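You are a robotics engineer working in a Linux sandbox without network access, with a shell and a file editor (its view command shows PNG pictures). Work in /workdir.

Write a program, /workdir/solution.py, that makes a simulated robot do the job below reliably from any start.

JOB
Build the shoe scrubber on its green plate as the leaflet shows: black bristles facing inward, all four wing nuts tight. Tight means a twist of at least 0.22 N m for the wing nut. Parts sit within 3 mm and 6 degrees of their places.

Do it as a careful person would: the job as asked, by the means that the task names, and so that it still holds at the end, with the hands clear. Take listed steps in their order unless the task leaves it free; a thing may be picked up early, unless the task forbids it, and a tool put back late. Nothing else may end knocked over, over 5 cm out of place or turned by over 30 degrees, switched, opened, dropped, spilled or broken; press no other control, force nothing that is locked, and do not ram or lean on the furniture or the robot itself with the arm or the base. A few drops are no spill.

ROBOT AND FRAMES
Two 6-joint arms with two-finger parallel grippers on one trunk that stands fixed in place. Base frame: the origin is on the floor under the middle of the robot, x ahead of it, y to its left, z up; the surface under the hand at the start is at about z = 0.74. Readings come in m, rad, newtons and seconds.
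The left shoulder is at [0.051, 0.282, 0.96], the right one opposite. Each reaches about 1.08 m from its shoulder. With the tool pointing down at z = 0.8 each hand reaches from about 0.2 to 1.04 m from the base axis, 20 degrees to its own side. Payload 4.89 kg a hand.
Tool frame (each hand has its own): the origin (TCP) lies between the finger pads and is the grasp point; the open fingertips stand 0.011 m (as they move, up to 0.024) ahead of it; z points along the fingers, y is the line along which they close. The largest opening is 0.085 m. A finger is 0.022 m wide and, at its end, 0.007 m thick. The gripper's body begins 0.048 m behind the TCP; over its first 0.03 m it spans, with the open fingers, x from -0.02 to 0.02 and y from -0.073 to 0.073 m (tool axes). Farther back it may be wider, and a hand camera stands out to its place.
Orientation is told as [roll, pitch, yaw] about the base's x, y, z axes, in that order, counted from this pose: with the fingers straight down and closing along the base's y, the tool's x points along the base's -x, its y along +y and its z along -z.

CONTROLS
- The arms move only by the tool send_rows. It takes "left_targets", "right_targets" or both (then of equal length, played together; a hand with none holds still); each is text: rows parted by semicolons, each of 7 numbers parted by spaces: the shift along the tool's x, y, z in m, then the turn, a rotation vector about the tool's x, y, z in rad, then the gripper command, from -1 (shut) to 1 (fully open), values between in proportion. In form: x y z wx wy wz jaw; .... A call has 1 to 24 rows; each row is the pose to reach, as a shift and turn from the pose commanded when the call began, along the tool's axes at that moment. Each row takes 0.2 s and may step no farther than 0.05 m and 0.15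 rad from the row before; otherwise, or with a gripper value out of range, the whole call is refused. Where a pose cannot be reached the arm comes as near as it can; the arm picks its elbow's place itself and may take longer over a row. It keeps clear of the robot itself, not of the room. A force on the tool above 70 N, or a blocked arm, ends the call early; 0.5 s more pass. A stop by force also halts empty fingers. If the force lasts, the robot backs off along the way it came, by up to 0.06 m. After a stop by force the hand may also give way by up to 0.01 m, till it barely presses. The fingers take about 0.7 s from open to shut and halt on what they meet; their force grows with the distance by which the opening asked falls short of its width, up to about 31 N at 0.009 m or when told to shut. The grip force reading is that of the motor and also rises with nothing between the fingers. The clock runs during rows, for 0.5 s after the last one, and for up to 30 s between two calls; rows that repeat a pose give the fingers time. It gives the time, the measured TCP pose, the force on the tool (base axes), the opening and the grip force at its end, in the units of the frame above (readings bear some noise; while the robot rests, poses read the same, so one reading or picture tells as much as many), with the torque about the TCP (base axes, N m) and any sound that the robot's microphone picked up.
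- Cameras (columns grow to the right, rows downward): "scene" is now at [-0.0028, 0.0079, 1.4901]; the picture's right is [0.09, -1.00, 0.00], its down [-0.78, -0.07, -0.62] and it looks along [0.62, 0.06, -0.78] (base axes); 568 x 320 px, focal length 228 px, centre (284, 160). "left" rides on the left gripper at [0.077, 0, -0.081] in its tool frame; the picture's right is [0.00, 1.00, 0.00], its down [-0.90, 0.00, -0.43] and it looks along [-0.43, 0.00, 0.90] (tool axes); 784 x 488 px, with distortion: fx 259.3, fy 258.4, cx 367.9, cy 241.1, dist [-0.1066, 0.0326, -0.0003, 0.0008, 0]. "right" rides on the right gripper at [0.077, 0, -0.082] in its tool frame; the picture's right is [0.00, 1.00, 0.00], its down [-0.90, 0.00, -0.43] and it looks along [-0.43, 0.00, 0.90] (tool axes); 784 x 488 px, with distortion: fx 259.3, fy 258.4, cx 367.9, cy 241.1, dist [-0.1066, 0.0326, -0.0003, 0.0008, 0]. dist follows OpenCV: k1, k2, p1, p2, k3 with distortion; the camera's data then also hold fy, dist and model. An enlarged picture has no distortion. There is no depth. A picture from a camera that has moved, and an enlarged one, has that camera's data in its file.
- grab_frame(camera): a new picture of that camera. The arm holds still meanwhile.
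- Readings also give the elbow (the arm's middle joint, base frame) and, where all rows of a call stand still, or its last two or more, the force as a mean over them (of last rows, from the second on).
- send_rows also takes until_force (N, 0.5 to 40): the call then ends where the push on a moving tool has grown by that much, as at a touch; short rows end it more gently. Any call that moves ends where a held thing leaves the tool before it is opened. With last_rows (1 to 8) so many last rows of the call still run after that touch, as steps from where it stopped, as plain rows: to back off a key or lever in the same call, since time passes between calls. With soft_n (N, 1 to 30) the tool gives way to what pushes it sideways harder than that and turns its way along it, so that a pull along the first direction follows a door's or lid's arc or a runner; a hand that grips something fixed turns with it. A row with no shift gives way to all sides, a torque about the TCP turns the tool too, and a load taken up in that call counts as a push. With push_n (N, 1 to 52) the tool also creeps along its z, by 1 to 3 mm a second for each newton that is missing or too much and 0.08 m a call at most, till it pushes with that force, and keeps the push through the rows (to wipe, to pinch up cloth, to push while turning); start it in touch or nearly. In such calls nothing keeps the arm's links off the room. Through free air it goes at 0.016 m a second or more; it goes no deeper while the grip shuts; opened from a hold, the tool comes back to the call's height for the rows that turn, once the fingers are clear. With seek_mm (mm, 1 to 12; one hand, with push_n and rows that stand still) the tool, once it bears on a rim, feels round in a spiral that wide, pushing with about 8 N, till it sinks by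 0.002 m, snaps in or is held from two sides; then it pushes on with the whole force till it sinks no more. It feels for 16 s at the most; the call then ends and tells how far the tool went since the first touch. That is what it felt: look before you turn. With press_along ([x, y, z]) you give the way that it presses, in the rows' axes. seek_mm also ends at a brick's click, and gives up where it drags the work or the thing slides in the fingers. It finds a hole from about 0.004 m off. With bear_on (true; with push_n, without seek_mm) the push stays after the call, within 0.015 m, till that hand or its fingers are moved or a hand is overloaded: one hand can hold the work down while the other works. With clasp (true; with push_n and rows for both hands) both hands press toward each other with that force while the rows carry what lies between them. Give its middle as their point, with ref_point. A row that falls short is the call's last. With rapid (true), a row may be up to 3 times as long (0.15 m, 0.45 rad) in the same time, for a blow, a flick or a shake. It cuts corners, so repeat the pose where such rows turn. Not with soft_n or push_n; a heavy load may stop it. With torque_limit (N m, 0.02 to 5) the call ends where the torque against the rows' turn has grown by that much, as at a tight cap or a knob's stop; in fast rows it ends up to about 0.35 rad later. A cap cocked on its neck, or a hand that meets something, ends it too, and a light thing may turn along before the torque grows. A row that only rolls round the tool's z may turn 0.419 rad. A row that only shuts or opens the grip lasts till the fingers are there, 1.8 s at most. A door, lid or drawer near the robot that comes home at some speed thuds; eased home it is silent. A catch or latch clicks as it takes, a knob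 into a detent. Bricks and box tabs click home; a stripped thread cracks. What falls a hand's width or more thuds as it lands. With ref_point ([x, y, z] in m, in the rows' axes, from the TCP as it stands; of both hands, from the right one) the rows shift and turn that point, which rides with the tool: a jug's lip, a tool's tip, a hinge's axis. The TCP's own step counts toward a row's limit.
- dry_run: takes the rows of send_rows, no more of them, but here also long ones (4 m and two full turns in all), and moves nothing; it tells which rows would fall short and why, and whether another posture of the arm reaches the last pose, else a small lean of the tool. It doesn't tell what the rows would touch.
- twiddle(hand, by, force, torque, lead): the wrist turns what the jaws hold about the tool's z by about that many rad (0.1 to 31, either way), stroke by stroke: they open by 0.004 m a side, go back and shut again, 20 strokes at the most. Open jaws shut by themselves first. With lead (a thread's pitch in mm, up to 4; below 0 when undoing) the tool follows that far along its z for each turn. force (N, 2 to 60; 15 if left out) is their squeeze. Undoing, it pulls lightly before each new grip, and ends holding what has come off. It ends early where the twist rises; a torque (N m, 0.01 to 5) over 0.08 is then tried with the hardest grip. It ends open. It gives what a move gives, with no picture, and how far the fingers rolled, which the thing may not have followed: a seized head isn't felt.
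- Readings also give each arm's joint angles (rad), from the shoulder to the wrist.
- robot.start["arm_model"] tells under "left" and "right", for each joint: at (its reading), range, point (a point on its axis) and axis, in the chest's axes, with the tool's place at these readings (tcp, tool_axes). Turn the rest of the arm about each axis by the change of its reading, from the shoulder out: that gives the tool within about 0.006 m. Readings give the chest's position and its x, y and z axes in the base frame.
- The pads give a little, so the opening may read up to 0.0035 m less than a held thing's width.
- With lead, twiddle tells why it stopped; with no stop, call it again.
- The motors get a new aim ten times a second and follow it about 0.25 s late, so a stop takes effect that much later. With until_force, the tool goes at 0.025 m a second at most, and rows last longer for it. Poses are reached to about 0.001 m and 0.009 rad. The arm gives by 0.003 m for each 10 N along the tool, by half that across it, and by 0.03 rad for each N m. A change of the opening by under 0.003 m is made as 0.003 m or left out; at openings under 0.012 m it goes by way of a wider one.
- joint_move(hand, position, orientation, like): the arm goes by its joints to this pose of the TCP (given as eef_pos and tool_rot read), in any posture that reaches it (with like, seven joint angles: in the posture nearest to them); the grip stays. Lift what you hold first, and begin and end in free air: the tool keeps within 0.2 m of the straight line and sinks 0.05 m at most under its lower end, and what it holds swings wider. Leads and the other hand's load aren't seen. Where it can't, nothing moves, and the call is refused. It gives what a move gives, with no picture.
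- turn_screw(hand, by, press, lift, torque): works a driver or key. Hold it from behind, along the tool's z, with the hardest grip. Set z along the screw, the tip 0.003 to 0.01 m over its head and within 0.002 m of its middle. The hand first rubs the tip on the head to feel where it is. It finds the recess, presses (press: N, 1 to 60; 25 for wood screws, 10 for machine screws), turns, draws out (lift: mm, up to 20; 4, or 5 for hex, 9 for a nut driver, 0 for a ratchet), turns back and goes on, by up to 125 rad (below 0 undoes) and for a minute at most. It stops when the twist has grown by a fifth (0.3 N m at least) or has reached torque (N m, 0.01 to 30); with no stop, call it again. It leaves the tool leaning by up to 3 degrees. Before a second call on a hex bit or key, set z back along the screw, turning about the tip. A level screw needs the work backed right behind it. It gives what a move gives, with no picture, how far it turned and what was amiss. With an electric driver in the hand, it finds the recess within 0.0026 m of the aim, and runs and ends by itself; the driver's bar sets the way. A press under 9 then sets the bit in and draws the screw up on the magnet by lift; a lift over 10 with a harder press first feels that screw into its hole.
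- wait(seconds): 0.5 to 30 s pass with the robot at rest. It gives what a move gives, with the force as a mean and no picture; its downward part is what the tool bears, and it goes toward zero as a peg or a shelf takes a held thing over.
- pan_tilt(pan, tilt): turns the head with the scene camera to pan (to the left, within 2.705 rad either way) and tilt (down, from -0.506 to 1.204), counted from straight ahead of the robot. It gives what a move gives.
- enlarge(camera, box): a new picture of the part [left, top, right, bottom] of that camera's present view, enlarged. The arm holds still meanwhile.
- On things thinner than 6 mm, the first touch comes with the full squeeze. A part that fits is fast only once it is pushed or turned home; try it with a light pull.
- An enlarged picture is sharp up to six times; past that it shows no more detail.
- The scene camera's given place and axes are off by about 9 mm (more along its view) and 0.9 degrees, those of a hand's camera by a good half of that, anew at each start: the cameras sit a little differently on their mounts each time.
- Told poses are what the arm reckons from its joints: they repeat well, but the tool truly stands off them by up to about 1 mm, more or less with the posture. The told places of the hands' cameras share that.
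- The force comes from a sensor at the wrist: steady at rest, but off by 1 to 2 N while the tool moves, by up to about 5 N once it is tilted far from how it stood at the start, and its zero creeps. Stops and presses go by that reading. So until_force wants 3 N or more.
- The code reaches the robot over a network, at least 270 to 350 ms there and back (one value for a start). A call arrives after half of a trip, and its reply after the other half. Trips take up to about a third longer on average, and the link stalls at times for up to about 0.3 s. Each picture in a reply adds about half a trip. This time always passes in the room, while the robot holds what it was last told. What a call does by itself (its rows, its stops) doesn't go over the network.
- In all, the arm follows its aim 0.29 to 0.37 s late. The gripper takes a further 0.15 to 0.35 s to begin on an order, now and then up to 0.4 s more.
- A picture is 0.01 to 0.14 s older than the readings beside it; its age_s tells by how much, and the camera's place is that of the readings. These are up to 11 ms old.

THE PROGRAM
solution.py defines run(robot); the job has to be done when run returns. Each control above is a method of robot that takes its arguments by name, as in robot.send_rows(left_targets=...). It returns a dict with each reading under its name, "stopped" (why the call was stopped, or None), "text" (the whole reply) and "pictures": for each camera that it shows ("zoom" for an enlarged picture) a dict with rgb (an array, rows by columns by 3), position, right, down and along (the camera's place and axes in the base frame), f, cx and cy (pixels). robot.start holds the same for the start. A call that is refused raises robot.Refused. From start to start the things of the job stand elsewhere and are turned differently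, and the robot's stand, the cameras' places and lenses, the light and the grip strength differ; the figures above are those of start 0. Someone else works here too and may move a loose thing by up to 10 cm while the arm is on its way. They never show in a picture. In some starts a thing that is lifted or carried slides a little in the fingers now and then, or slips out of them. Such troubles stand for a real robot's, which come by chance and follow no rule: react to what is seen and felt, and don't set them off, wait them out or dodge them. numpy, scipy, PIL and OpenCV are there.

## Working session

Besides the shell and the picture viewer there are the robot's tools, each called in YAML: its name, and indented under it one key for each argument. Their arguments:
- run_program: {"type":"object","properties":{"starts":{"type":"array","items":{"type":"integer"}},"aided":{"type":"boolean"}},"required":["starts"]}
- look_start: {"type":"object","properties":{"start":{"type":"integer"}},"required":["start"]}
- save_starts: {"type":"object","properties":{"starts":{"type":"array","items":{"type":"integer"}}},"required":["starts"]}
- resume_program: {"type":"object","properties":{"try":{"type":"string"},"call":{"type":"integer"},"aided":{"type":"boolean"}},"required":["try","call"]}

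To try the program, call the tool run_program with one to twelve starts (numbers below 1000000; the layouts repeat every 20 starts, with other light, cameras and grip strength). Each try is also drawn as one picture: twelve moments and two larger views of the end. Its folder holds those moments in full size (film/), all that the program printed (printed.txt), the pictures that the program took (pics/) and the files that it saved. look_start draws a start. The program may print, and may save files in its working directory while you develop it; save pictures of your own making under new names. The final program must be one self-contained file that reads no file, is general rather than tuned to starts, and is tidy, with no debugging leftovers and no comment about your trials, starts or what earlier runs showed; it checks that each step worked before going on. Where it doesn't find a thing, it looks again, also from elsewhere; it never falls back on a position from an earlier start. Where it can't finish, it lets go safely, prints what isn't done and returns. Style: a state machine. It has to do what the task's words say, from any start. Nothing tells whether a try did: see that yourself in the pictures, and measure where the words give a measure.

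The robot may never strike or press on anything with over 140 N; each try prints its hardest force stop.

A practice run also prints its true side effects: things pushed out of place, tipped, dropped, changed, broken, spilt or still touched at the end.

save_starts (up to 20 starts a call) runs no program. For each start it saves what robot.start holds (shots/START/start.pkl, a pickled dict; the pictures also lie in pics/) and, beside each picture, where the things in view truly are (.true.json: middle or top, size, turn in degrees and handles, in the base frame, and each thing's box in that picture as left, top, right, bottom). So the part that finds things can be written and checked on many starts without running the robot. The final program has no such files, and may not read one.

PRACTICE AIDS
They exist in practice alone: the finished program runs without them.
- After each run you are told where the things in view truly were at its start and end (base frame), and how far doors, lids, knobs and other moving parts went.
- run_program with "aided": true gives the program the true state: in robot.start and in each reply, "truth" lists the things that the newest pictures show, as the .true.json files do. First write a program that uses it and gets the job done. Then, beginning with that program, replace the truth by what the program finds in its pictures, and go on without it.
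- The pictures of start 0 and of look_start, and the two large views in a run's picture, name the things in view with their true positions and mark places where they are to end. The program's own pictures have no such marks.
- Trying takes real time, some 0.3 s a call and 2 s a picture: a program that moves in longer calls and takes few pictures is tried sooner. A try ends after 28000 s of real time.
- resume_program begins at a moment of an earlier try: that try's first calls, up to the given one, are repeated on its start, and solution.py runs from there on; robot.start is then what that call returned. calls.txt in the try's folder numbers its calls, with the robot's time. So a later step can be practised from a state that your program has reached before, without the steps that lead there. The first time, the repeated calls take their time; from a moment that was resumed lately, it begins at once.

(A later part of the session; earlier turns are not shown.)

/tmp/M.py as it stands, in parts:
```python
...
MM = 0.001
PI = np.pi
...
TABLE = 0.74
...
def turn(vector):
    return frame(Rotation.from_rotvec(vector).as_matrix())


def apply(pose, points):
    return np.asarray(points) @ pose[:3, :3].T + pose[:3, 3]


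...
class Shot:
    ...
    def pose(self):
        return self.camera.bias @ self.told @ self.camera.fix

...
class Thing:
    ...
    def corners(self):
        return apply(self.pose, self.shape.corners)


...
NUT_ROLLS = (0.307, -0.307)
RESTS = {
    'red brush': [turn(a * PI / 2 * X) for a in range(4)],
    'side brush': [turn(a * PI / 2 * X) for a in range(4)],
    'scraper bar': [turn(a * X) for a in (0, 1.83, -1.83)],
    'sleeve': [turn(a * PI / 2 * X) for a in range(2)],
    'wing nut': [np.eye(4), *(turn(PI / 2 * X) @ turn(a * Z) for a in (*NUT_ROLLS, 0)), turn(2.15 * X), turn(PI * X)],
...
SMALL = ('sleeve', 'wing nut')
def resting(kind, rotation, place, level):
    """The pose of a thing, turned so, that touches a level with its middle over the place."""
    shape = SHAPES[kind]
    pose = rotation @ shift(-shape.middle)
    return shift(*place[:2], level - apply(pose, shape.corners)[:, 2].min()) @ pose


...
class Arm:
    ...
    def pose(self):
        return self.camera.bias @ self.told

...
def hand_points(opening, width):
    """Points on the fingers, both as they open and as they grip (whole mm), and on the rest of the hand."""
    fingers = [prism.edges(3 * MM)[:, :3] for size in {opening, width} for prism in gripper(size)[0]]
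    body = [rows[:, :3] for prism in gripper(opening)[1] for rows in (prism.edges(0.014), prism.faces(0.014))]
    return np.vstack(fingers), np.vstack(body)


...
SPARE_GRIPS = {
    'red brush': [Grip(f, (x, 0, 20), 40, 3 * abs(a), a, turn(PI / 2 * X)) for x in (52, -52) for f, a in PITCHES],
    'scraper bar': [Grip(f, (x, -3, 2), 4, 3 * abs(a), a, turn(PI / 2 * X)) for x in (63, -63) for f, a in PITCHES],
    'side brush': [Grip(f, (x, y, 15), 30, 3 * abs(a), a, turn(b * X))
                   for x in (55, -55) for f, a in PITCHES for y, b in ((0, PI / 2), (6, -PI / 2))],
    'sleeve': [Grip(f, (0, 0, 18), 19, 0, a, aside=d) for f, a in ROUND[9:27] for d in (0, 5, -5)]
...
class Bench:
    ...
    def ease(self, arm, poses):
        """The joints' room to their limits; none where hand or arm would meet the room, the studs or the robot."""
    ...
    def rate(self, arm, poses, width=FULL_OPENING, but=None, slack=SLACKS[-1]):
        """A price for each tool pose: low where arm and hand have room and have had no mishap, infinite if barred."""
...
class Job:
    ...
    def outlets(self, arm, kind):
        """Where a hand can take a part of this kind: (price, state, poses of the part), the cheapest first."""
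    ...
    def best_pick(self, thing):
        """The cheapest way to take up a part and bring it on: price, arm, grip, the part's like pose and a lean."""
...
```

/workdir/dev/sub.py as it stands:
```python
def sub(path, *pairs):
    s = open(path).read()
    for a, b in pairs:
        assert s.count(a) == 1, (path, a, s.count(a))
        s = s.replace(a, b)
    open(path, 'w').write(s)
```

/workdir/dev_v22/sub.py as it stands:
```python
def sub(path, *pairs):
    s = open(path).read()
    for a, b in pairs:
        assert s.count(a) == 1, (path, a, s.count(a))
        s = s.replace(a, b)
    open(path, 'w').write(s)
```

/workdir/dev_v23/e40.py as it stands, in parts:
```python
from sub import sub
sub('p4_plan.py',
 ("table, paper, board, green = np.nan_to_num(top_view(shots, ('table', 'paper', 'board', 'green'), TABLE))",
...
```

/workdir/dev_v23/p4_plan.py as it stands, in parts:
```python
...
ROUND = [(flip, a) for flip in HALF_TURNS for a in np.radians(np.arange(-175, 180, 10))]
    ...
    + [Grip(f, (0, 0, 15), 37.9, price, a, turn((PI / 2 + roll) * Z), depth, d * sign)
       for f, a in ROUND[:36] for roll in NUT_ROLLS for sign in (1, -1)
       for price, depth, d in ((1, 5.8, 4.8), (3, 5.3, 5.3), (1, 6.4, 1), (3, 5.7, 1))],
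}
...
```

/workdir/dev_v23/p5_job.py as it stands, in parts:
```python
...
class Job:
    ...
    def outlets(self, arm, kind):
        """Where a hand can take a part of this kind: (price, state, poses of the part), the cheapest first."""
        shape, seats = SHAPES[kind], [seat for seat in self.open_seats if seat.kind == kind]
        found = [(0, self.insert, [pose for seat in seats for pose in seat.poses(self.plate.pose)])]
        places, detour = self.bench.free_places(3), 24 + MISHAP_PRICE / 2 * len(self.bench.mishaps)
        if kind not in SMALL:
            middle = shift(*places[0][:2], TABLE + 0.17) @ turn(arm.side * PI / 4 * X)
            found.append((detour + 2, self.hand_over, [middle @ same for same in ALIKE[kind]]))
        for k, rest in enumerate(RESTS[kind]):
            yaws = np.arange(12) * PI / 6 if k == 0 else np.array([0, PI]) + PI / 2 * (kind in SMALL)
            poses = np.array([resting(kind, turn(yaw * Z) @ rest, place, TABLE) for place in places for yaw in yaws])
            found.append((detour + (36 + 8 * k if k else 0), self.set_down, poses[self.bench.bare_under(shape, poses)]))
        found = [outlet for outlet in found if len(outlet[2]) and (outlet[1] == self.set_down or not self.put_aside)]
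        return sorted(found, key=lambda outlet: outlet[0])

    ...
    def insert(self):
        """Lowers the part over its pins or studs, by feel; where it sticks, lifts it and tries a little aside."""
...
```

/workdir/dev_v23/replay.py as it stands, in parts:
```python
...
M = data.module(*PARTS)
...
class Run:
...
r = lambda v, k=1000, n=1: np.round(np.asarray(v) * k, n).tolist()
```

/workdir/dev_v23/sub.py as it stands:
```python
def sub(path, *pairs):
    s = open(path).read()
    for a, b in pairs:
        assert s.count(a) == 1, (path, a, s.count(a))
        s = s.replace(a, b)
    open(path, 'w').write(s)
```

```bash
cd /workdir; sed -n 30,110p dev/p2b_find.py; sed -n 596,620p runs/027_start77/log.txt | cut -c1-250; sed -n 905,935p runs/027_start77/log.txt | cut -c1-250; grep -n "^[a-z_]* #" runs/027_start77/log.txt | sed -n '/^59[0-9]/,+8p'
```

```text
            enter, leave = prism.span(apply(inverse(thing.pose), places[near] * (1, 1, 0)), thing.pose[2:3, :3])
            tops[near] = np.maximum(tops[near], np.where(enter < leave, leave, 0))
    return tops


# The ways a part can lie, as turns from upright. A nut on its side mostly rolls till a wing touches down.
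NUT_ROLLS = (0.307, -0.307)
RESTS = {
    'red brush': [turn(a * PI / 2 * X) for a in range(4)],
    'side brush': [turn(a * PI / 2 * X) for a in range(4)],
    'scraper bar': [turn(a * X) for a in (0, 1.83, -1.83)],
    'sleeve': [turn(a * PI / 2 * X) for a in range(2)],
    'wing nut': [np.eye(4), *(turn(PI / 2 * X) @ turn(a * Z) for a in (*NUT_ROLLS, 0)), turn(2.15 * X), turn(PI * X)],
}
TELLTALES = {'side brush': 'black', 'red brush': 'red', 'wing nut': 'brass', 'sleeve': 'black', 'scraper bar': 'steel'}
SMALL = ('sleeve', 'wing nut')


def resting(kind, rotation, place, level):
    """The pose of a thing, turned so, that touches a level with its middle over the place."""
    shape = SHAPES[kind]
    pose = rotation @ shift(-shape.middle)
    return shift(*place[:2], level - apply(pose, shape.corners)[:, 2].min()) @ pose


def rested(kind, pose):
    """The same pose, levelled where it is within the pictures' error of a way to rest."""
    middle = SHAPES[kind].middle
    if kind == 'sleeve':
        pose = pose @ about(middle, PI * X * (pose[2, 2] < 0))
        pose = pose @ turn(-np.arctan2(pose[2, 0], pose[2, 1]) * Z * (pose[2, 2] < 0.9))
    for rest in RESTS[kind]:
        for up in (rest[2, :3], rest[2, :3] * (1, -1, 1)):
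            if up @ pose[2, :3] > np.cos(0.035 if kind == 'scraper bar' else 0.06):
                return pose @ about(middle, np.cross(up, pose[2, :3]))
    return pose


def covered(shot, screens, grow):
    """The pixels that the hand and the known things take up."""
    mask = np.zeros(shot.rgb.shape[:2], np.uint8)
    for shape, pose in (*shot.screens, *screens):
        for prism in shape.prisms:
            pixels = np.clip(shot.project(apply(pose, np.vstack([prism.low, prism.high]))), -9000, 9000)
            cv2.fillConvexPoly(mask, cv2.convexHull(np.int32(pixels + 0.5)), 1)
    return cv2.dilate(mask, np.ones((2 * grow + 1,) * 2, np.uint8)) > 0


def blobs(kind, shot, masks, known):
    """Where patches of a kind's colour lie outside the masking things: place, direction and room for search."""
    shape, size = SHAPES[kind], shot.table_pixel
    mask = shot.masks[TELLTALES[kind]] & ~covered(shot, screens_of(masks), round(2.5 * MM / size))
    width = round((2 if kind == 'wing nut' else 7) * MM / size) | 1
    mask = cv2.morphologyEx(mask, cv2.MORPH_CLOSE, np.ones((5, 5)))
    mask = cv2.morphologyEx(mask, cv2.MORPH_OPEN, np.ones((width, width)))
    least, most = {'wing nut': (80, 3000), 'sleeve': (120, 4000)}.get(kind, (1400, 20000))
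    count, labels, stats, _ = cv2.connectedComponentsWithStats(mask)
    for k in range(1, count):
        if least < stats[k, 4] * (size / MM) ** 2 < most:
            pixels = np.argwhere(labels == k)[:, ::-1]
            ray = shot.on_level(np.tile(pixels.mean(0), (45, 1)), TABLE + np.arange(88, -1, -2)[:, None] * MM)
            level = ray[np.argmax(ray[:, 2] < top_of(known, ray) + MM), 2]
            points = shot.on_level(pixels, level + min(shape.middle[2], 0.02))
            spreads, axes = np.linalg.eigh(np.cov(points[:, :2].T))
            yield points.mean(0), np.arctan2(axes[1, 1], axes[0, 1]), np.sqrt(12 * spreads[::-1])


def streaks(shot, known):
    """Long straight edges beside grey that no known thing explains, told as blobs tells its patches."""
    busy = covered(shot, screens_of(known), 3)
    for tray in (thing for thing in known if thing.kind == 'tray'):
        rim = np.int32(shot.project(apply(tray.pose, tray.shape.prisms[0].high)))
        busy |= cv2.polylines(np.zeros(busy.shape, np.uint8), [np.clip(rim, -9000, 9000)], True, 1, 7) > 0
    grey = np.uint8(np.clip(128 + 250 * (shot.tones[..., 2] - np.median(shot.tones[..., 2])) / 2, 0, 255))
    lines = cv2.createLineSegmentDetector().detect(grey)[0]
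    plain = cv2.dilate(shot.masks['steel'] & ~shot.masks['table'], np.ones((5, 5)))
    for ends in () if lines is None else lines.reshape(-1, 2, 2):
        a, b = shot.on_level(ends, TABLE + 0.012)
        along = np.linspace(a, b, 20)
        if (0.04 < np.linalg.norm(b - a) < 0.225 and look_up(shot, busy, along).mean() < 0.4
                and look_up(shot, plain, along).mean() > 0.5):
  held True share 0.98 off [0.5, 0.2, 0.4, -5.5, -98.0, 9.8] w 38.9 at [371.0, 49.0, 871.0] tilt 96 err [0.1, -0.3, 0.4] true tilt 94
  feel from [1.5, -0.7, -141.9, 0.1, 0.7, -2.7] to [0.5, -0.2, -27.9, -1.9, 0.7, -2.7] True [0.6, -0.4, 0.2]
  jaws 58.6 58.9
choose #620 t=1506 cpu=134 mem=338
  plan wing nut [371.0, 48.0, 748.0] price 31.6 left spare tool z [0.57, 0.0, -0.82] lean 0
inspect #620 t=1506 cpu=136 mem=338
  feel from [0.2, 0.3, -41.0, 5.0, -1.0, 3.0] to [0.4, 0.3, 0.1, 5.0, -2.0, 1.0] False [0.2, -0.4, -1.4]
  jaws 85.2 84.8
  feel from [-0.1, -0.1, -32.0, 5.0, 0.0, 1.0] to [-0.1, -0.0, -0.2, 5.0, 0.0, 1.0] False [0.3, -0.4, -0.1]
  examine wing nut q 0.99 moved 2.4 at [371.0, 46.0, 748.0] tilt 90 err [-1.0, 0.1, -0.1] true tilt 90
  plan wing nut [371.0, 46.0, 748.0] price 81.5 left spare tool z [-0.09, -0.0, -1.0] lean 0
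pick #627 t=1522 cpu=138 mem=338
  jaws 85.2 84.8
  feel from [5.0, 0.2, -59.0, -2.1, -0.3, 0.6] to [0.2, -0.2, -0.2, -1.9, -0.3, -1.4] False [0.2, -0.6, -0.7]
  settle wing nut q 0.99 moved [-0.1, -0.2, 0.0] at [371.0, 46.0, 748.0] tilt 90 err [-1.1, -0.1, -0.0] true tilt 90
  jaws 57.9 58.1
  feel from [4.4, 0.0, -50.1, -2.3, 0.1, -1.9] to [-0.1, 0.3, -0.1, -2.3, 0.1, -1.9] False [-0.2, -0.5, -0.9]
    #634 l {} pos [363.2, 45.8, 764.9] F [0.7, -0.6, -0.6] T [0.09, 0.06, 0.01] w 4.3 row 1 (left hand): the held thing left the tool; the comman
  jaws 0 4.3
  jaws 44.9 44.8
  TROUBLE the jaws did not shut on the wing nut as they should
recover #635 t=1542 cpu=139 mem=338
  feel from [-0.0, -0.0, 30.0, 0.7, 0.0, -0.0] to [-0.2, 0.3, 0.2, 0.7, 0.0, -0.0] False [-0.1, 0.0, -1.6]
  feel from [-8.4, 0.3, 90.4, 0.4, 0.0, -0.0] to [0.4, 0.3, 0.3, 0.4, 0.0, -0.0] False [0.4, -0.5, -1.3]
  feel from [-0.1, 0.1, -0.1, 0.0, 0.0, 0.0] to [-0.1, 0.1, -0.1, 0.0, 0.0, 0.0] False [-1.9, 0.3, -0.1]
  jaws 0 38.9
  feel from [-0.5, -0.0, 15.1, 1.0, -0.0, 0.5] to [-0.1, -0.2, -0.0, 1.0, -0.0, 0.5] False [1.0, -0.4, -2.8]
carry #941 t=2287 cpu=182 mem=338
set_down #941 t=2287 cpu=182 mem=338
  held True share 0.98 off [0.2, 0.1, -0.2, -0.1, -32.7, -0.5] w 38.9 at [371.0, 109.0, 871.0] tilt 92 err [0.3, -0.5, 1.0] true tilt 86
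  feel from [84.2, 0.2, -111.8, 2.6, 1.5, -2.2] to [16.4, -0.6, -21.9, 2.6, 1.5, -2.2] True [1.3, 0.2, -1.5]
  jaws 58.6 58.9
choose #948 t=2306 cpu=182 mem=338
  plan wing nut [371.0, 108.0, 749.0] price 42.9 right spare tool z [0.57, 0.0, -0.82] lean 0
inspect #948 t=2306 cpu=184 mem=338
  feel from [-0.1, -0.6, -30.9, -2.0, -5.0, -4.0] to [-0.3, -0.4, -0.0, -2.0, -5.0, -4.0] False [-3.2, -0.4, 0.5]
  feel from [-0.0, 0.3, -30.6, -2.0, -0.0, 1.0] to [0.5, -0.2, 0.3, -2.0, -0.0, 2.0] False [-1.8, 0.5, 0.3]
  examine wing nut q 0.99 moved 2.8 at [371.0, 110.0, 748.0] tilt 90 err [-0.6, -0.6, -0.2] true tilt 90
  plan wing nut [371.0, 110.0, 748.0] price 87.0 left spare tool z [-0.57, -0.01, -0.82] lean 0
pick #957 t=2332 cpu=186 mem=338
  jaws 85.2 84.8
  feel from [36.0, 0.1, -49.9, -4.7, 3.1, -0.4] to [0.3, 0.5, 0.2, -3.7, 3.1, -0.4] False [0.8, -0.1, -1.0]
  settle wing nut q 0.98 moved [0.3, 0.6, 0.0] at [372.0, 111.0, 748.0] tilt 90 err [-0.4, -0.1, -0.2] true tilt 90
  jaws 57.9 58.1
  feel from [29.2, 0.0, -40.6, -4.7, 3.3, 1.4] to [-0.4, 0.1, 0.1, 2.3, -4.7, 7.1] False [1.1, 0.0, -1.1]
  jaws 0 38.3
  feel from [-8.5, 0.2, 11.9, -1.2, -0.5, 2.3] to [-0.1, 0.2, 0.2, -1.2, -2.5, 2.3] False [1.0, 0.1, -1.6]
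carry #966 t=2360 cpu=186 mem=338
set_down #966 t=2360 cpu=186 mem=338
  held True share 0.99 off [-0.0, -0.1, 0.6, 2.6, -83.9, -1.4] w 38.3 at [371.0, 108.0, 871.0] tilt 95 err [0.1, 0.2, 0.3] true tilt 91
  feel from [88.5, -0.1, -106.2, 3.5, 0.7, -1.7] to [16.4, -0.3, -18.9, 3.5, 0.7, -1.7] True [1.0, 0.6, -0.8]
  jaws 57.9 57.5
choose #972 t=2373 cpu=186 mem=338
  plan wing nut [371.0, 108.0, 749.0] price 86.5 left spare tool z [-0.57, -0.01, -0.82] lean 0
inspect #972 t=2373 cpu=187 mem=338
  feel from [-0.6, 0.2, -39.9, -2.0, 5.0, 3.0] to [0.0, -0.2, 0.3, -2.0, 5.0, 3.0] False [0.5, 0.1, -0.8]
594:carry #614 t=1490 cpu=134 mem=338
595:set_down #614 t=1490 cpu=134 mem=338
599:choose #620 t=1506 cpu=134 mem=338
601:inspect #620 t=1506 cpu=136 mem=338
607:pick #627 t=1522 cpu=138 mem=338
617:recover #635 t=1542 cpu=139 mem=338
621:choose #640 t=1554 cpu=139 mem=338
622:survey #640 t=1554 cpu=139 mem=338
644:choose #658 t=1588 cpu=141 mem=338
```

```bash
cd /workdir/dev; cat > t37.py <<'EOF'
from replay import *
Z=M.Z
R=Run('027_start77')
for n in (627,957,990):
    job=R.job(n,'pick'); t=job.thing; b=job.bench; g=job.grip
    G=M.SPARE_GRIPS['wing nut']
    print(n,'nut', r(t.middle), 'up in nut', r(t.pose[2,:3],1,3), 'low', r(t.corners[:,2].min()-M.TABLE), 'axis', r(t.pose[:3,2],1,2), 'mishaps', len(b.mishaps))
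    for arm in job.arms:
        outs=job.outlets(arm,'wing nut')
        up=[o for o in outs if o[1]==job.set_down][0]
        for k,g in enumerate(G):
            for same in M.HALF_TURNS:
                tool=t.pose@same@g.pose
                p=b.rate(arm,tool[None],g.width,t)[0]
                if np.isfinite(p) and -0.9<tool[2,2] and abs(tool[2,1])<0.1 and (tool[:3,2]@t.pose[:3,2])<0:
                    tools=np.array(up[2])@g.pose
                    q=b.rate(arm,tools,g.width,slack=0.002)
                    f,bd=M.hand_points(round(g.width*1000+2),round(g.width*1000))
                    print('   ',arm.name,k,r(g.point),'z',r(tool[:3,2],1,2),'pick',round(p+g.price,1),'down',round(q.min(),1),'tz',r(tools[0,2,2],1,2),'finger low',r(M.apply(tools[0],f)[:,2].min()-M.TABLE),'body',r(M.apply(tools[0],bd)[:,2].min()-M.TABLE), 'ease', r(b.ease(arm,tools).max(),1,2))
EOF
python t37.py
```

```text
Traceback (most recent call last):
  File "/workdir/dev/t37.py", line 5, in <module>
    job=R.job(n,'pick'); t=job.thing; b=job.bench; g=job.grip
  File "/workdir/dev/replay.py", line 18, in job
    f = s.pickles[max(k for k, f in s.pickles.items() if k <= n and (name is None or name in f))]
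                  ~~~^^^^^^^^^^^^^^^^^^^^^^^^^^^^^^^^^^^^^^^^^^^^^^^^^^^^^^^^^^^^^^^^^^^^^^^^^^^
ValueError: max() iterable argument is empty
```

```bash
cd /workdir/dev; ls ../runs/027_start77/s_*.pkl | sed -n 1,200p | xargs -n1 basename | awk -F_ '$2>560 && $2<1020' | tr '\n' ' '; sed -n 1,200p dbg.py
```

```text
s_0600_choose.pkl s_0620_choose.pkl s_0635_recover.pkl s_0640_choose.pkl s_0640_survey.pkl s_0658_choose.pkl s_0672_insert.pkl s_0679_tighten.pkl s_0738_choose.pkl s_0759_choose.pkl s_0775_recover.pkl s_0780_choose.pkl s_0780_survey.pkl s_0799_choose.pkl s_0822_choose.pkl s_0837_recover.pkl s_0842_choose.pkl s_0842_survey.pkl s_0860_choose.pkl s_0883_choose.pkl s_0900_recover.pkl s_0905_choose.pkl s_0905_survey.pkl s_0925_choose.pkl s_0948_choose.pkl s_0972_choose.pkl s_0993_choose.pkl s_1014_choose.pkl 

# ======================================================================= development only
import pickle, time, traceback, os, resource
LOG = open('log.txt', 'w', buffering=1)
def log(*a): print(*a, file=LOG)
def r(v, k=1000, n=1): return np.round(np.asarray(v) * k, n).tolist()
class Spy:
    def __init__(s, robot): s.r, s.n, s.truth, s.start, s.Refused, s.clock, s.pics = robot, 0, [], robot.start, robot.Refused, 0, 0
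    def __getattr__(s, name):
        def call(**k):
            s.n += 1
            out = getattr(s.r, name)(**k)
            s.truth = out.get('truth') or s.truth; s.clock = out.get('clock', s.clock)
            if name == 'send_rows':
                h = 'left' if 'left_targets' in k else 'right'
                opts = {a: b for a, b in k.items() if 'targets' not in a}
                if set(opts) - {'until_force'} or (out['stopped'] and 'as much as was asked' not in out['stopped']):
                    log('    #%d' % s.n, h[0], opts, 'pos', r(out[h + '_eef_pos']), 'F', out[h + '_ft_force'], 'T', out[h + '_torque'], 'w', r(out[h + '_width']), (out['stopped'] or '')[11:70])
                if 'seek_mm' in k: log('      ', out['text'].split('clock')[0][:300], out['text'][-200:].replace('\n', ' | '))
                snd = [l for l in out['text'].split('\n') if 'sound' in l.lower() or 'heard' in l.lower()]
                if snd: log('    #%d' % s.n, snd)
            return out
        return call
NAMES = {'red brush': 'red bottom brush', 'side brush': 'black side brush', 'sleeve': 'spacer sleeve', 'plate': 'green scrubber plate'}
def vs(kind, pose):
    c = apply(pose, SHAPES[kind].middle)
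    T = [t for t in SPY.truth if t['name'] == NAMES.get(kind, kind)]
    out = 'at %s tilt %.0f' % (r(c, 1000, 0), np.degrees(np.arccos(np.clip(pose[2, 2], -1, 1))))
    if T:
        t = min(T, key=lambda t: np.linalg.norm(c - t['centre']))
        out += ' err %s true tilt %d' % (r(c - t['centre']), t['tilt'])
    return out
def wrap(owner, name, after):
    get = (lambda: owner[name]) if isinstance(owner, dict) else (lambda: getattr(owner, name))
    f = get()
    def g(*a, **k):
        out = f(*a, **k); after(out, *a, **k); return out
    g.__name__ = f.__name__
    owner.__setitem__(name, g) if isinstance(owner, dict) else setattr(owner, name, g)
def overlay(tag, shot, items):
    im = cv2.resize(np.uint8(shot.rgb), None, fx=1, fy=1)
    for shape, pose in items:
        p, n, w, _ = outline(shape, pose, shot)
        for q, nn in zip(shot.project(p), n):
            t = np.array([nn[1], -nn[0]]) * 1.5
            cv2.line(im, tuple(np.int32((q - t) * 16)), tuple(np.int32((q + t) * 16)), (0, 255, 0), 1, cv2.LINE_AA, 4)
    cv2.imwrite('o_%04d_%s.jpg' % (SPY.n, tag), im[..., ::-1])
LAST = {}
wrap(Arm, 'shoot', lambda out, arm, *a, **k: LAST.update(shot=out))
wrap(globals(), 'calibrate', lambda out, cam, shots, plate, *a: log('  calibrate', len(shots), 'fix', r(twist(cam.fix)), r(twist(out[0])), 'misfit', r(out[1], 1000, 2)))
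wrap(globals(), 'find_seam', lambda out, shot, tool: log('  seam', r((out - shot.project(apply(tool, SEAM)))[0] * shot.pixel_size(apply(tool, SEAM)), 1000, 2)))
def _ex(out, thing, shots, known):
    log('  examine', thing.kind, 'q %.2f' % out[1], 'moved', r(gap(thing.pose, out[0])[0]), vs(thing.kind, out[0]))
    if shots: overlay('examine', shots[-1], [(thing.shape, out[0])])
wrap(globals(), 'examine', _ex)
def _se(out, kind, pose, shots, screens, doubt=None):
    if doubt is not None and (kind != 'wing nut' or out[1] > 0.6):
        log('  settle', kind, 'q %.2f' % out[1], 'moved', r((out[0] - pose)[:3, 3]), vs(kind, out[0]))
        if shots: overlay('settle', shots[-1], [(SHAPES[kind], out[0])])
wrap(globals(), 'settle', _se)
def _fit(out, shape, pose, shots, doubt, axes=None, screens=(), reaches=None):
    LAST['share'] = out[1]; LAST['best'] = max(LAST.get('best', 0), out[1])
    if shape is SHAPES['plate']:
        log('  plate share %.2f' % out[1], 'moved', r(twist(out[0] @ inverse(pose))[5:]), r((out[0] - pose)[:3, 3]), vs('plate', out[0]))
        if len(shots) == 1: overlay('plate', shots[0], [(shape, out[0])])
wrap(globals(), 'fit', _fit)
wrap(Arm, 'shoot', lambda *a, **k: LAST.update(best=0))
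def _mh(out, arm):
    log('  held', out, 'share %.2f' % LAST['best'], 'off', r(twist(arm.in_hand @ arm.grip.pose @ shift(arm.grip.point)) - np.r_[arm.grip.point, 0, 0, 0]), 'w', r(arm.width), vs(arm.held.kind, arm.pose @ arm.in_hand))
    overlay('held', LAST['shot'], [(arm.held.shape, arm.pose @ arm.in_hand)])
wrap(Arm, 'measure_held', _mh)
def _bp(out, job, thing):
    log('  plan', thing.kind, r(thing.middle, 1000, 0), 'price %.1f' % out[0], *([out[1].name, 'spare' * (out[2] not in GRIPS[thing.kind]), 'tool z', r((out[3] @ out[2].pose)[:3, 2], 1, 2), 'lean', out[4]] if len(out) > 1 else []))
wrap(Job, 'best_pick', _bp)
def _sv(out, job):
    log('  room', {k: r(v) for k, v in vars(job.bench.room).items()})
    for t in job.bench.things: log('   ', t.kind, vs(t.kind, t.pose))
wrap(Job, 'survey', _sv)
_feel = Arm.feel
def feel(arm, *goals, **k):
    a = r(twist(inverse(goals[-1]) @ arm.pose)); out = _feel(arm, *goals, **k); log('  feel from', a, 'to', r(twist(inverse(goals[-1]) @ arm.pose)), out, r(arm.force, 1)); return out
Arm.feel = feel
wrap(Arm, 'set_jaws', lambda out, arm, o: log('  jaws', r(o), r(arm.width)))
SHARED = list(SHAPES.values()) + [g for d in (GRIPS, SPARE_GRIPS) for v in d.values() for g in v]
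INDEX = {id(o): k for k, o in enumerate(SHARED)}
class Out(pickle.Pickler):
    def persistent_id(s, o):
        if o is SPY: return 'robot'
        if isinstance(o, type) and globals().get(o.__name__) is o: return o.__name__
        if isinstance(o, Terrain): return 'none'
        return INDEX.get(id(o))
class In(pickle.Unpickler):
    def persistent_load(s, k): return SPY if k == 'robot' else None if k == 'none' else globals()[k] if isinstance(k, str) else SHARED[k]
def entered(name):
    f = getattr(Job, name)
    def g(job):
        log('%s #%d t=%.0f cpu=%.0f mem=%d' % (name, SPY.n, SPY.clock, time.process_time(), resource.getrusage(0).ru_maxrss // 1024))
        if name in SAVE:
            for a in job.arms: a.reading = {k: v for k, v in a.reading.items() if k not in ('pictures', 'truth')}
            keep, job.overview = job.overview, job.overview if job.surveys == 0 else None
            for a in job.arms + [job]:
                c = a.head if a is job else a.camera
                c.lens = dict(c.lens, rgb=np.broadcast_to(np.uint8(0), c.lens['rgb'].shape[:2] + (0,)))
            Out(open('s_%04d_%s.pkl' % (SPY.n, name), 'wb')).dump(job); job.overview = keep
        if name in STOP:
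            STOP[name] -= 1
            if STOP[name] < 0: raise SystemExit
        try: return f(job)
        except (Trouble, SPY.Refused) as t: log('  TROUBLE', t); raise
    g.__name__ = name; setattr(Job, name, g)
SAVE = ('survey', 'choose', 'tighten', 'hand_over', 'insert', 'recover')
for _n in 'locate calibrate survey choose inspect shove make_room pick carry set_down hand_over insert draw_near tighten verify recover finish'.split(): entered(_n)
def run(robot):
    global SPY
    SPY = Spy(robot)
    try:
        if RESUME:
            job = In(open(RESUME, 'rb')).load(); SPY.n = int(os.path.basename(RESUME).split('_')[1])
            if job.bench: job.bench.mapped = None, None
            first = getattr(job, RESUME.split('_', 3)[-1][:-4])
            def locate(): del job.locate; return first
            job.locate = locate
        else: job = Job(SPY)
        job.run()
    except SystemExit: pass
    except Exception: log(traceback.format_exc()); print(traceback.format_exc()[-600:])
```

```bash
cd /workdir/dev; sed -i "s/for n in (627,957,990)/for n in (635,972)/; s/R.job(n,'pick')/R.job(n)/" t37.py; python t37.py
```

```text
635 nut [370.9, 45.9, 748.0] up in nut [-0.302, 0.953, -0.0] low 0.3 axis [-1.0, -0.01, -0.0] mishaps 0
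    left 412 [-4.8, 0.0, 17.1] z [0.57, 0.0, -0.82] pick 4.7 down inf tz -0.57 finger low 0.5 body -6.4 ease 0.46
    left 413 [-5.3, 0.0, 17.6] z [0.57, 0.0, -0.82] pick 6.3 down inf tz -0.57 finger low 0.3 body -6.5 ease 0.46
    left 584 [4.8, 0.0, 17.1] z [0.57, 0.0, -0.82] pick 4.4 down inf tz -0.57 finger low 0.5 body 15.8 ease 0.76
    left 585 [5.3, 0.0, 17.6] z [0.57, 0.0, -0.82] pick 5.9 down inf tz -0.57 finger low 0.3 body 15.6 ease 0.76
    right 412 [-4.8, 0.0, 17.1] z [0.57, 0.0, -0.82] pick 4.6 down inf tz -0.57 finger low 0.5 body -6.4 ease 0.35
    right 413 [-5.3, 0.0, 17.6] z [0.57, 0.0, -0.82] pick 6.2 down inf tz -0.57 finger low 0.3 body -6.5 ease 0.35
    right 584 [4.8, 0.0, 17.1] z [0.57, 0.0, -0.82] pick 4.3 down inf tz -0.57 finger low 0.5 body 15.8 ease 0.35
    right 585 [5.3, 0.0, 17.6] z [0.57, 0.0, -0.82] pick 5.9 down inf tz -0.57 finger low 0.3 body 15.6 ease 0.35
972 nut [371.0, 108.0, 748.5] up in nut [0.305, 0.952, 0.001] low 0.8 axis [-1.0, -0.01, 0.0] mishaps 3
    left 420 [-4.8, 0.0, 17.1] z [0.57, 0.0, -0.82] pick 5.0 down inf tz -0.57 finger low 0.5 body -6.4 ease 0.49
    left 421 [-5.3, 0.0, 17.6] z [0.57, 0.0, -0.82] pick 6.6 down inf tz -0.57 finger low 0.3 body -6.5 ease 0.48
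    left 592 [4.8, 0.0, 17.1] z [0.57, 0.0, -0.82] pick 4.6 down inf tz -0.57 finger low 0.5 body 15.8 ease 0.95
    left 593 [5.3, 0.0, 17.6] z [0.57, 0.0, -0.82] pick 6.3 down inf tz -0.57 finger low 0.3 body 15.6 ease 0.95
    right 420 [-4.8, 0.0, 17.1] z [0.57, 0.0, -0.82] pick 4.5 down inf tz -0.57 finger low 0.5 body -6.4 ease 0.54
    right 421 [-5.3, 0.0, 17.6] z [0.57, 0.0, -0.82] pick 6.2 down inf tz -0.57 finger low 0.3 body -6.5 ease 0.54
    right 592 [4.8, 0.0, 17.1] z [0.57, 0.0, -0.82] pick 4.3 down inf tz -0.57 finger low 0.5 body 15.8 ease 1.11
    right 593 [5.3, 0.0, 17.6] z [0.57, 0.0, -0.82] pick 6.0 down inf tz -0.57 finger low 0.3 body 15.6 ease 1.11
```

```bash
cd /workdir/dev; cp -r /workdir/dev /workdir/dev_v23b 2>/dev/null; cat > t38.py <<'EOF'
"""Which plan a lying nut gets, by rest, yaw, place and height error."""
from replay import *
import sys, collections
R=Run('027_start77')
job=R.job(972); t=job.thing; b=job.bench; b.mishaps=[]; b.shunned=[]
G=M.SPARE_GRIPS['wing nut']
def plan(pose):
    t.pose=pose
    p=job.best_pick(t)
    if len(p)==1: return ' inf '
    tool=p[3]@p[2].pose
    return '%3.0f%s%s' % (p[0], 'r' if p[2].width<0.038 else 'u', '%2.0f' % np.degrees(np.arccos(-tool[2,2])))
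for place in eval(sys.argv[1]):
  for k in eval(sys.argv[2]):
    rest=M.RESTS['wing nut'][k]
    for dz in eval(sys.argv[3]):
        print(place,k,dz,' '.join(plan(M.resting('wing nut', M.turn(y*M.Z)@rest, place, M.TABLE+dz*M.MM)) for y in np.arange(8)*np.pi/4), flush=True)
EOF
time python t38.py "[(0.37,0.1)]" "[1,3]" "[-0.8,-0.4,0,0.4,0.8]"
```

```text
(0.37, 0.1) 1 -0.8  34r55  33r55  34r45  34r45  35r45  74r 5  74r 5  34r45
(0.37, 0.1) 1 -0.4  32r45  32r45  32r45  32r45  34r45  74r 5  74r 5  32r45
(0.37, 0.1) 1 0  32r55  31r55  32r45  32r45  33r45  73r 5  74r 5  32r45
(0.37, 0.1) 1 0.4  31r55  31r55  31r45  31r45  33r45  73r 5  73r 5  31r45
(0.37, 0.1) 1 0.8  31r55  31r55  31r45  31r45  33r45  73r 5  73r 5  31r45
(0.37, 0.1) 3 -0.8  30u55  30u55  30u45  30u45  32u45  35u35  32u35  30u45
(0.37, 0.1) 3 -0.4  30u55  30u55  30u45  30u45  32u45  35u35  32u35  30u45
(0.37, 0.1) 3 0  30u55  29u55  30u45  30u45  31u45  35u35  32u35  30u45
(0.37, 0.1) 3 0.4  29u55  29u55  30u45  30u45  31u45  35u35  32u35  30u45
(0.37, 0.1) 3 0.8  29u55  29u55  30u45  30u45  31u45  35u35  31u35  30u45
real	2m5.536s
user	2m32.256s
sys	0m0.106s
```

```bash
cd /workdir/dev; python - <<'EOF'
from sub import sub
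sub('p4_plan.py', ("""       for f, a in ROUND[:36] for roll in NUT_ROLLS for sign in (1, -1)
""", """       for f, a in ROUND[:36] if abs(np.cos(a)) > 0.5 for roll in NUT_ROLLS for sign in (1, -1)
"""))
EOF
grep -n "index(\|SHARED" replay.py | head; cat > t38.py <<'EOF'
"""Which plan a lying nut gets, by rest, yaw, place and height error."""
import replay
from replay import *
replay.SHARED += [None]*400
import sys, collections
R=Run('027_start77')
job=R.job(972); t=job.thing; b=job.bench; b.mishaps=[]; b.shunned=[]
b.things=[b.plate,t]+job.built
def plan(pose):
    t.pose=pose
    p=job.best_pick(t)
    if len(p)==1: return '  inf '
    tool=p[3]@p[2].pose
    return '%3.0f%s%s' % (p[0], 'r' if p[2].width<0.038 else 'u', '%2.0f' % np.degrees(np.arccos(-tool[2,2])))
for place in eval(sys.argv[1]):
  for k in eval(sys.argv[2]):
    rest=M.RESTS['wing nut'][k]
    for dz in eval(sys.argv[3]):
        print(place,k,dz,' '.join(plan(M.resting('wing nut', M.turn(y*M.Z)@rest, place, M.TABLE+dz*M.MM)) for y in np.arange(8)*np.pi/4), flush=True)
EOF
python - <<'EOF'
import sys; sys.path.insert(0,'/workdir/dev')
from sub import sub
sub('/workdir/dev/p5_job.py', ("""            poses = np.array([resting(kind, turn(yaw * Z) @ rest, place, TABLE) for place in places for yaw in yaws])
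""", """            poses = np.array([resting(kind, turn(yaw * Z) @ rest, at, TABLE + MM) for at in places for yaw in yaws])
"""))
EOF
nproc
for p in "(0.33,0.0)" "(0.37,0.1)" "(0.45,-0.15)" "(0.55,-0.15)" "(0.65,-0.2)" "(0.75,-0.3)"; do OMP_NUM_THREADS=1 python t38.py "[$p]" "[1,2]" "[-0.5,0.5]" > /tmp/t38_$(echo $p | tr -d '(),').txt & done; wait; cat /tmp/t38_*.txt
```

```text
5:SHARED = list(M.SHAPES.values()) + [g for d in (M.GRIPS, M.SPARE_GRIPS) for v in d.values() for g in v]
7:    def persistent_load(s, k): return None if k in ('robot', 'none') else getattr(M, k) if isinstance(k, str) else SHARED[k]
2
(0.33, 0.0) 1 -0.5  32r45  31r45  32r45  32r45  32r45  32r45  75r45  32r45
(0.33, 0.0) 1 0.5  31r55  31r55  31r45  31r45  31r55  31r45  74r35  31r45
(0.33, 0.0) 2 -0.5  32r45  31r45  32r45  32r45  32r45  32r45  83r45  32r45
(0.33, 0.0) 2 0.5  31r55  31r55  31r45  31r45  31r55  31r45  82r35  31r45
(0.37, 0.1) 1 -0.5  32r45  31r45  32r45  32r45  33r45  37r35  34r35  32r45
(0.37, 0.1) 1 0.5  31r55  30r55  31r45  31r45  32r45  35r35  32r35  31r45
(0.37, 0.1) 2 -0.5  32r45  31r45  32r45  32r45  33r45  37r35  34r35  32r45
(0.37, 0.1) 2 0.5  31r55  30r55  31r45  31r45  32r45  35r35  32r35  31r45
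(0.45, -0.15) 1 -0.5  32r45  32r45  32r45  32r45  32r45  32r45  32r45  35r45
(0.45, -0.15) 1 0.5  31r45  31r55  31r55  31r45  31r45  31r45  31r45  34r35
(0.45, -0.15) 2 -0.5  32r45  32r45  32r45  32r45  32r45  32r45  32r45  35r45
(0.45, -0.15) 2 0.5  31r45  31r55  31r55  31r45  31r45  31r45  31r45  33r35
(0.55, -0.15) 1 -0.5  32r45  32r45  32r45  32r45  32r45  32r45  32r45  32r45
(0.55, -0.15) 1 0.5  31r45  31r55  31r55  31r45  31r45  31r45  31r45  31r45
(0.55, -0.15) 2 -0.5  32r45  32r45  32r45  32r45  32r45  32r45  32r45  32r45
(0.55, -0.15) 2 0.5  31r45  31r55  31r55  31r45  31r45  31r45  31r45  31r45
(0.65, -0.2) 1 -0.5  32r45  32r45  32r45  32r45  32r45  32r45  31r45  32r45
(0.65, -0.2) 1 0.5  31r45  31r55  31r45  31r45  31r45  31r45  31r45  31r45
(0.65, -0.2) 2 -0.5  32r45  32r45  32r45  32r45  32r45  32r45  32r45  32r45
(0.65, -0.2) 2 0.5  31r45  31r55  31r45  31r45  31r45  31r45  31r45  31r45
(0.75, -0.3) 1 -0.5  32r45  32r45  79r45  33r45  32r45  32r45  31r45  32r45
(0.75, -0.3) 1 0.5  31r45  31r45  78r45  32r45  31r45  31r45  31r45  31r45
(0.75, -0.3) 2 -0.5  32r45  32r45  87r45  33r45  32r45  32r45  31r45  32r45
(0.75, -0.3) 2 0.5  31r45  31r45  86r45  32r45  31r45  31r45  31r45  31r45
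```

```bash
cd /workdir/dev; python - <<'EOF'
from sub import sub
sub('/workdir/dev/p5_job.py', ("""            yaws = np.arange(12) * PI / 6 if k == 0 else np.array([0, PI]) + PI / 2 * (kind in SMALL)
""", """            yaws = np.arange(12) * PI / 6 if k == 0 else (0, PI / 2, PI) if kind in SMALL else (0, PI)
"""))
EOF
cd ..; sed -n 479,503p runs/027_start77/log.txt | cut -c1-250; grep -l "did not meet the table" runs/02*/log.txt; for f in $(grep -l "did not meet the table" runs/02*/log.txt); do echo $f; grep -B6 "did not meet the table" $f | cut -c1-220; done
```

```text
pick #474 t=1136 cpu=116 mem=338
  jaws 85.2 85.3
  feel from [37.9, 0.1, -39.2, 4.3, -0.4, 5.7] to [-0.1, -0.3, -0.0, -2.1, -0.4, 0.1] False [-5.5, -2.0, 0.2]
  settle wing nut q 0.98 moved [0.3, 0.6, 0.0] at [538.0, -98.0, 757.0] tilt 90 err [-0.5, -0.4, -0.2] true tilt 90
  jaws 57.9 58.3
  feel from [35.9, 0.0, -35.1, -2.8, -2.2, 0.9] to [0.5, 0.1, 0.2, -1.4, -2.2, -0.5] False [-4.8, -2.0, 0.4]
  jaws 0 38.3
  feel from [-10.4, -0.0, 10.6, 0.3, -0.8, -1.0] to [-0.1, -0.0, 0.1, 1.3, -1.8, -1.0] False [-5.1, -1.9, -0.3]
carry #482 t=1159 cpu=116 mem=338
set_down #482 t=1159 cpu=116 mem=338
  held True share 0.99 off [0.3, 0.3, 1.1, -0.1, 87.2, -4.0] w 38.3 at [351.0, 48.0, 871.0] tilt 5 err [-1.1, -1.7, -0.5] true tilt 0
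  feel from [-103.9, 0.7, -87.3, -2.4, 0.9, -0.8] to [-32.9, 0.3, -27.7, -2.4, -1.1, -0.8] True [-0.7, 0.9, -1.3]
  TROUBLE the wing nut did not meet the table
recover #487 t=1173 cpu=117 mem=338
  feel from [-0.2, -0.2, -0.1, -0.7, 1.9, -1.2] to [-0.2, -0.2, -0.1, -0.7, 1.9, -1.2] False [0.2, -0.8, -0.5]
  feel from [79.1, -0.5, 66.3, -0.0, 0.0, 0.0] to [0.3, 0.1, -0.3, -0.8, 2.0, -0.6] False [-2.0, 0.4, -2.4]
carry #491 t=1183 cpu=117 mem=338
set_down #491 t=1183 cpu=117 mem=338
  held True share 0.99 off [0.5, 0.2, 1.3, -0.3, 70.5, -7.4] w 38.3 at [371.0, 108.0, 874.0] tilt 1 err [-0.6, -1.6, -0.2] true tilt 5
  feel from [-103.2, 0.6, -89.7, 0.2, 0.5, -0.4] to [-18.1, 0.2, -15.0, -1.8, 1.5, -0.4] True [2.3, -1.0, -2.1]
  jaws 57.9 57.5
choose #498 t=1200 cpu=117 mem=338
survey #498 t=1200 cpu=117 mem=338
  jaws 85.2 85.3
  plate share 0.77 moved [2.4] [0.1, 0.1, 0.0] at [621.0, 155.0, 788.0] tilt 0 err [-0.5, -0.2, -1.2] true tilt 0
runs/020_start14/log.txt
runs/023_start42/log.txt
runs/023_start46/log.txt
runs/027_start77/log.txt
runs/020_start14/log.txt
  feel from [-0.0, 0.1, 0.4, 0.7, -1.3, 1.6] to [-0.0, 0.1, 0.4, 0.7, -1.3, 1.6] False [-0.7, 0.9, 0.9]
  feel from [0.0, 0.1, 0.0, -1.9, -0.1, -1.1] to [0.0, 0.2, 0.0, -1.9, -0.1, -1.1] False [0.1, 0.8, -0.7]
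carry #534 t=1140 cpu=96 mem=342
set_down #534 t=1140 cpu=96 mem=342
  held True share 0.51 off [2.9, -0.4, 25.5, 6.4, 429.6, -22.0] w 4.0 at [340.0, -0.0, 862.0] tilt 7 err [2.1, 2.5, -21.6] true tilt 6
  feel from [-43.8, 1.0, -96.8, -0.1, 3.4, 4.2] to [-0.4, -0.3, -0.7, 2.0, 5.5, -2.1] False [1.1, 1.6, 0.3]
  TROUBLE the scraper bar did not meet the table
--
  feel from [-0.0, 0.1, 0.1, 0.3, -0.5, 0.6] to [-0.0, 0.1, 0.1, 0.3, -0.5, 0.6] False [-0.7, 0.7, 0.7]
  feel from [55.7, -1.4, 122.5, 0.1, -1.0, -0.8] to [0.4, -0.3, 0.6, 0.1, -1.0, -0.8] False [0.7, 0.7, -2.2]
carry #543 t=1164 cpu=97 mem=342
set_down #543 t=1164 cpu=97 mem=342
  held True share 0.53 off [6.2, -0.2, 28.5, 4.6, 527.9, -19.3] w 4.0 at [338.0, -58.0, 878.0] tilt 6 err [3.3, -1.0, -24.9] true tilt 6
  feel from [-61.2, 1.0, -106.3, -3.3, -3.3, 3.1] to [-0.1, 0.1, -0.2, -3.8, 5.8, 2.4] False [1.6, -0.7, 1.2]
  TROUBLE the scraper bar did not meet the table
--
  feel from [-0.0, -0.0, 0.0, 0.1, -0.2, 0.2] to [-0.0, -0.0, 0.0, 0.1, -0.2, 0.2] False [-0.5, 0.7, 0.8]
  feel from [67.8, -1.6, 117.1, -1.1, 1.5, 1.4] to [0.3, 0.3, -0.0, 3.9, 0.5, -0.4] False [1.8, -0.4, -2.0]
carry #553 t=1190 cpu=98 mem=342
set_down #553 t=1190 cpu=98 mem=342
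  held True share 0.52 off [17.3, -0.1, 36.9, 1.7, 618.8, -12.6] w 4.0 at [299.0, -94.0, 869.0] tilt 5 err [1.8, 0.1, -37.0] true tilt 8
  feel from [-66.0, 1.3, -92.8, 1.1, 2.7, 2.2] to [-0.6, -0.2, 0.2, 1.1, 4.7, 2.3] False [0.4, -1.6, -0.9]
  TROUBLE the scraper bar did not meet the table
--
  feel from [-0.0, -0.0, 0.0, 0.0, -0.1, 0.1] to [-0.0, -0.0, 0.0, 0.0, -0.1, 0.1] False [-0.5, 0.8, 0.9]
  feel from [78.1, -0.5, 110.1, 2.0, -3.1, -1.2] to [0.1, -0.1, -0.1, 0.2, 2.9, 0.5] False [0.8, -1.1, -1.6]
carry #562 t=1213 cpu=99 mem=342
set_down #562 t=1213 cpu=99 mem=342
  held True share 0.54 off [16.6, 0.1, 37.3, -3.6, 600.9, -15.4] w 4.0 at [282.0, -20.0, 879.0] tilt 1 err [3.7, -3.6, -36.9] true tilt 13
  feel from [-70.3, 0.5, -103.3, -2.1, -5.1, -2.1] to [-0.2, -0.0, 0.2, -4.0, 0.9, -0.4] False [0.3, -1.7, -1.9]
  TROUBLE the scraper bar did not meet the table
--
  feel from [-0.0, -0.0, 0.0, 0.0, -0.0, 0.0] to [-0.0, -0.0, 0.0, 0.0, -0.0, 0.0] False [-0.8, 1.0, 0.6]
  feel from [76.2, -0.4, 111.5, -1.4, 0.3, -0.2] to [0.4, -0.1, -0.5, -1.4, 0.3, -0.2] False [0.3, -1.3, -1.4]
carry #572 t=1236 cpu=100 mem=342
set_down #572 t=1236 cpu=100 mem=342
  held False share 0.34 off [16.6, 0.1, 37.3, -3.6, 600.9, -15.4] w 4.0 at [359.0, 60.0, 879.0] tilt 0 err [3.3, 4.5, -37.3] true tilt 12
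  feel from [-70.3, 0.7, -103.3, 5.9, -0.1, -0.6] to [0.2, -0.5, -0.2, -6.1, 1.9, -0.6] False [1.2, 1.1, -1.7]
  TROUBLE the scraper bar did not meet the table
--
  feel from [0.0, 0.1, 0.0, 0.0, -0.0, 0.0] to [-0.0, -0.0, 0.0, 0.0, -0.0, 0.0] False [-0.9, 1.0, 0.7]
  feel from [76.5, -0.6, 112.0, -2.2, 0.7, -0.2] to [-0.6, 0.1, 0.5, -0.2, 0.7, -0.2] False [1.0, 1.1, -2.2]
carry #583 t=1266 cpu=101 mem=342
set_down #583 t=1266 cpu=101 mem=342
  held False share 0.41 off [16.6, 0.1, 37.3, -3.6, 600.9, -15.4] w 4.0 at [299.0, 39.0, 879.0] tilt 0 err [3.8, 4.2, -37.9] true tilt 12
  feel from [-70.8, 0.1, -103.0, 0.1, 0.9, -4.7] to [0.4, -0.1, -0.7, 0.1, 0.9, -4.7] False [0.7, 1.1, -1.7]
  TROUBLE the scraper bar did not meet the table
--
  feel from [-0.0, -0.0, 0.0, 0.0, -0.0, 0.0] to [-0.0, -0.0, 0.0, 0.0, -0.0, 0.0] False [-0.7, 1.1, 1.2]
  feel from [76.4, 0.1, 111.1, 0.0, 0.3, -1.7] to [-0.2, -0.4, 0.2, 5.1, -1.7, 5.7] False [1.4, 1.3, -2.6]
carry #593 t=1289 cpu=102 mem=342
set_down #593 t=1289 cpu=102 mem=342
  held False share 0.36 off [16.6, 0.1, 37.3, -3.6, 600.9, -15.4] w 4.0 at [399.0, 18.0, 879.0] tilt 0 err [1.4, 5.4, -37.4] true tilt 12
  feel from [-70.9, 0.1, -102.8, -4.2, -5.1, 0.7] to [-0.3, -0.2, -0.2, -1.9, 1.9, -1.8] False [0.6, 1.2, -1.8]
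  TROUBLE the scraper bar did not meet the table
--
  feel from [-0.0, -0.0, 0.0, 0.0, -0.0, 0.0] to [-0.0, -0.0, 0.0, 0.0, -0.0, 0.0] False [-0.8, 0.9, 1.1]
  feel from [76.2, -0.2, 111.5, 0.0, 1.3, 0.4] to [0.0, -0.0, -0.6, 0.0, 1.3, 0.4] False [0.8, 1.5, -2.0]
carry #603 t=1315 cpu=103 mem=342
set_down #603 t=1315 cpu=103 mem=342
  held False share 0.32 off [16.6, 0.1, 37.3, -3.6, 600.9, -15.4] w 4.0 at [399.0, -42.0, 879.0] tilt 0 err [1.3, 5.3, -38.0] true tilt 12
  feel from [-70.7, 0.4, -103.1, -2.9, -3.1, -1.8] to [0.1, 0.6, -0.2, 0.7, -3.1, 4.8] False [1.0, 1.9, -1.3]
  TROUBLE the scraper bar did not meet the table
runs/023_start42/log.txt
  jaws 0 38.0
  feel from [10.4, -0.2, 10.0, -1.1, -0.9, 0.1] to [0.6, -0.1, 0.6, -0.5, 0.1, -1.3] False [1.9, -2.1, -2.3]
carry #857 t=2048 cpu=142 mem=338
set_down #857 t=2048 cpu=142 mem=338
  held True share 0.99 off [-0.2, -0.1, 0.3, -1.6, -9.4, 5.9] w 38.0 at [443.0, -14.0, 875.0] tilt 1 err [-0.3, 0.0, -0.2] true tilt 1
  feel from [97.6, 0.6, -95.9, 0.4, -0.5, -0.1] to [32.4, 0.4, -31.9, 0.4, -0.5, -0.1] True [0.5, -1.3, -0.9]
  TROUBLE the wing nut did not meet the table
runs/023_start46/log.txt
  feel from [-10.6, -0.2, 10.5, -0.2, 2.0, 0.5] to [0.0, -0.2, -0.0, -0.2, 2.0, 0.5] False [0.3, 1.2, 0.7]
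carry #299 t=699 cpu=77 mem=336
set_down #299 t=699 cpu=77 mem=336
  held True share 0.91 off [-0.9, 0.0, -0.6, 0.6, 28.3, -1.0] w 17.6 at [318.0, 2.0, 879.0] tilt 1 err [0.3, -1.7, 0.1] true tilt 179
    #304 l {'until_force': 4} pos [333.6, 13.0, 790.4] F [-0.1, 0.9, 1.0] T [-0.18, -0.17, 0.18] w 0.0 row 19 (left hand): the held thing left the tool; the comma
  feel from [-101.4, 0.0, -96.2, -0.1, 0.4, 0.6] to [-35.8, 0.1, -33.9, -0.1, 0.4, 0.6] True [-0.1, 0.9, 1.0]
  TROUBLE the sleeve did not meet the table
runs/027_start77/log.txt
  jaws 0 38.3
  feel from [-10.4, -0.0, 10.6, 0.3, -0.8, -1.0] to [-0.1, -0.0, 0.1, 1.3, -1.8, -1.0] False [-5.1, -1.9, -0.3]
carry #482 t=1159 cpu=116 mem=338
set_down #482 t=1159 cpu=116 mem=338
  held True share 0.99 off [0.3, 0.3, 1.1, -0.1, 87.2, -4.0] w 38.3 at [351.0, 48.0, 871.0] tilt 5 err [-1.1, -1.7, -0.5] true tilt 0
  feel from [-103.9, 0.7, -87.3, -2.4, 0.9, -0.8] to [-32.9, 0.3, -27.7, -2.4, -1.1, -0.8] True [-0.7, 0.9, -1.3]
  TROUBLE the wing nut did not meet the table
```

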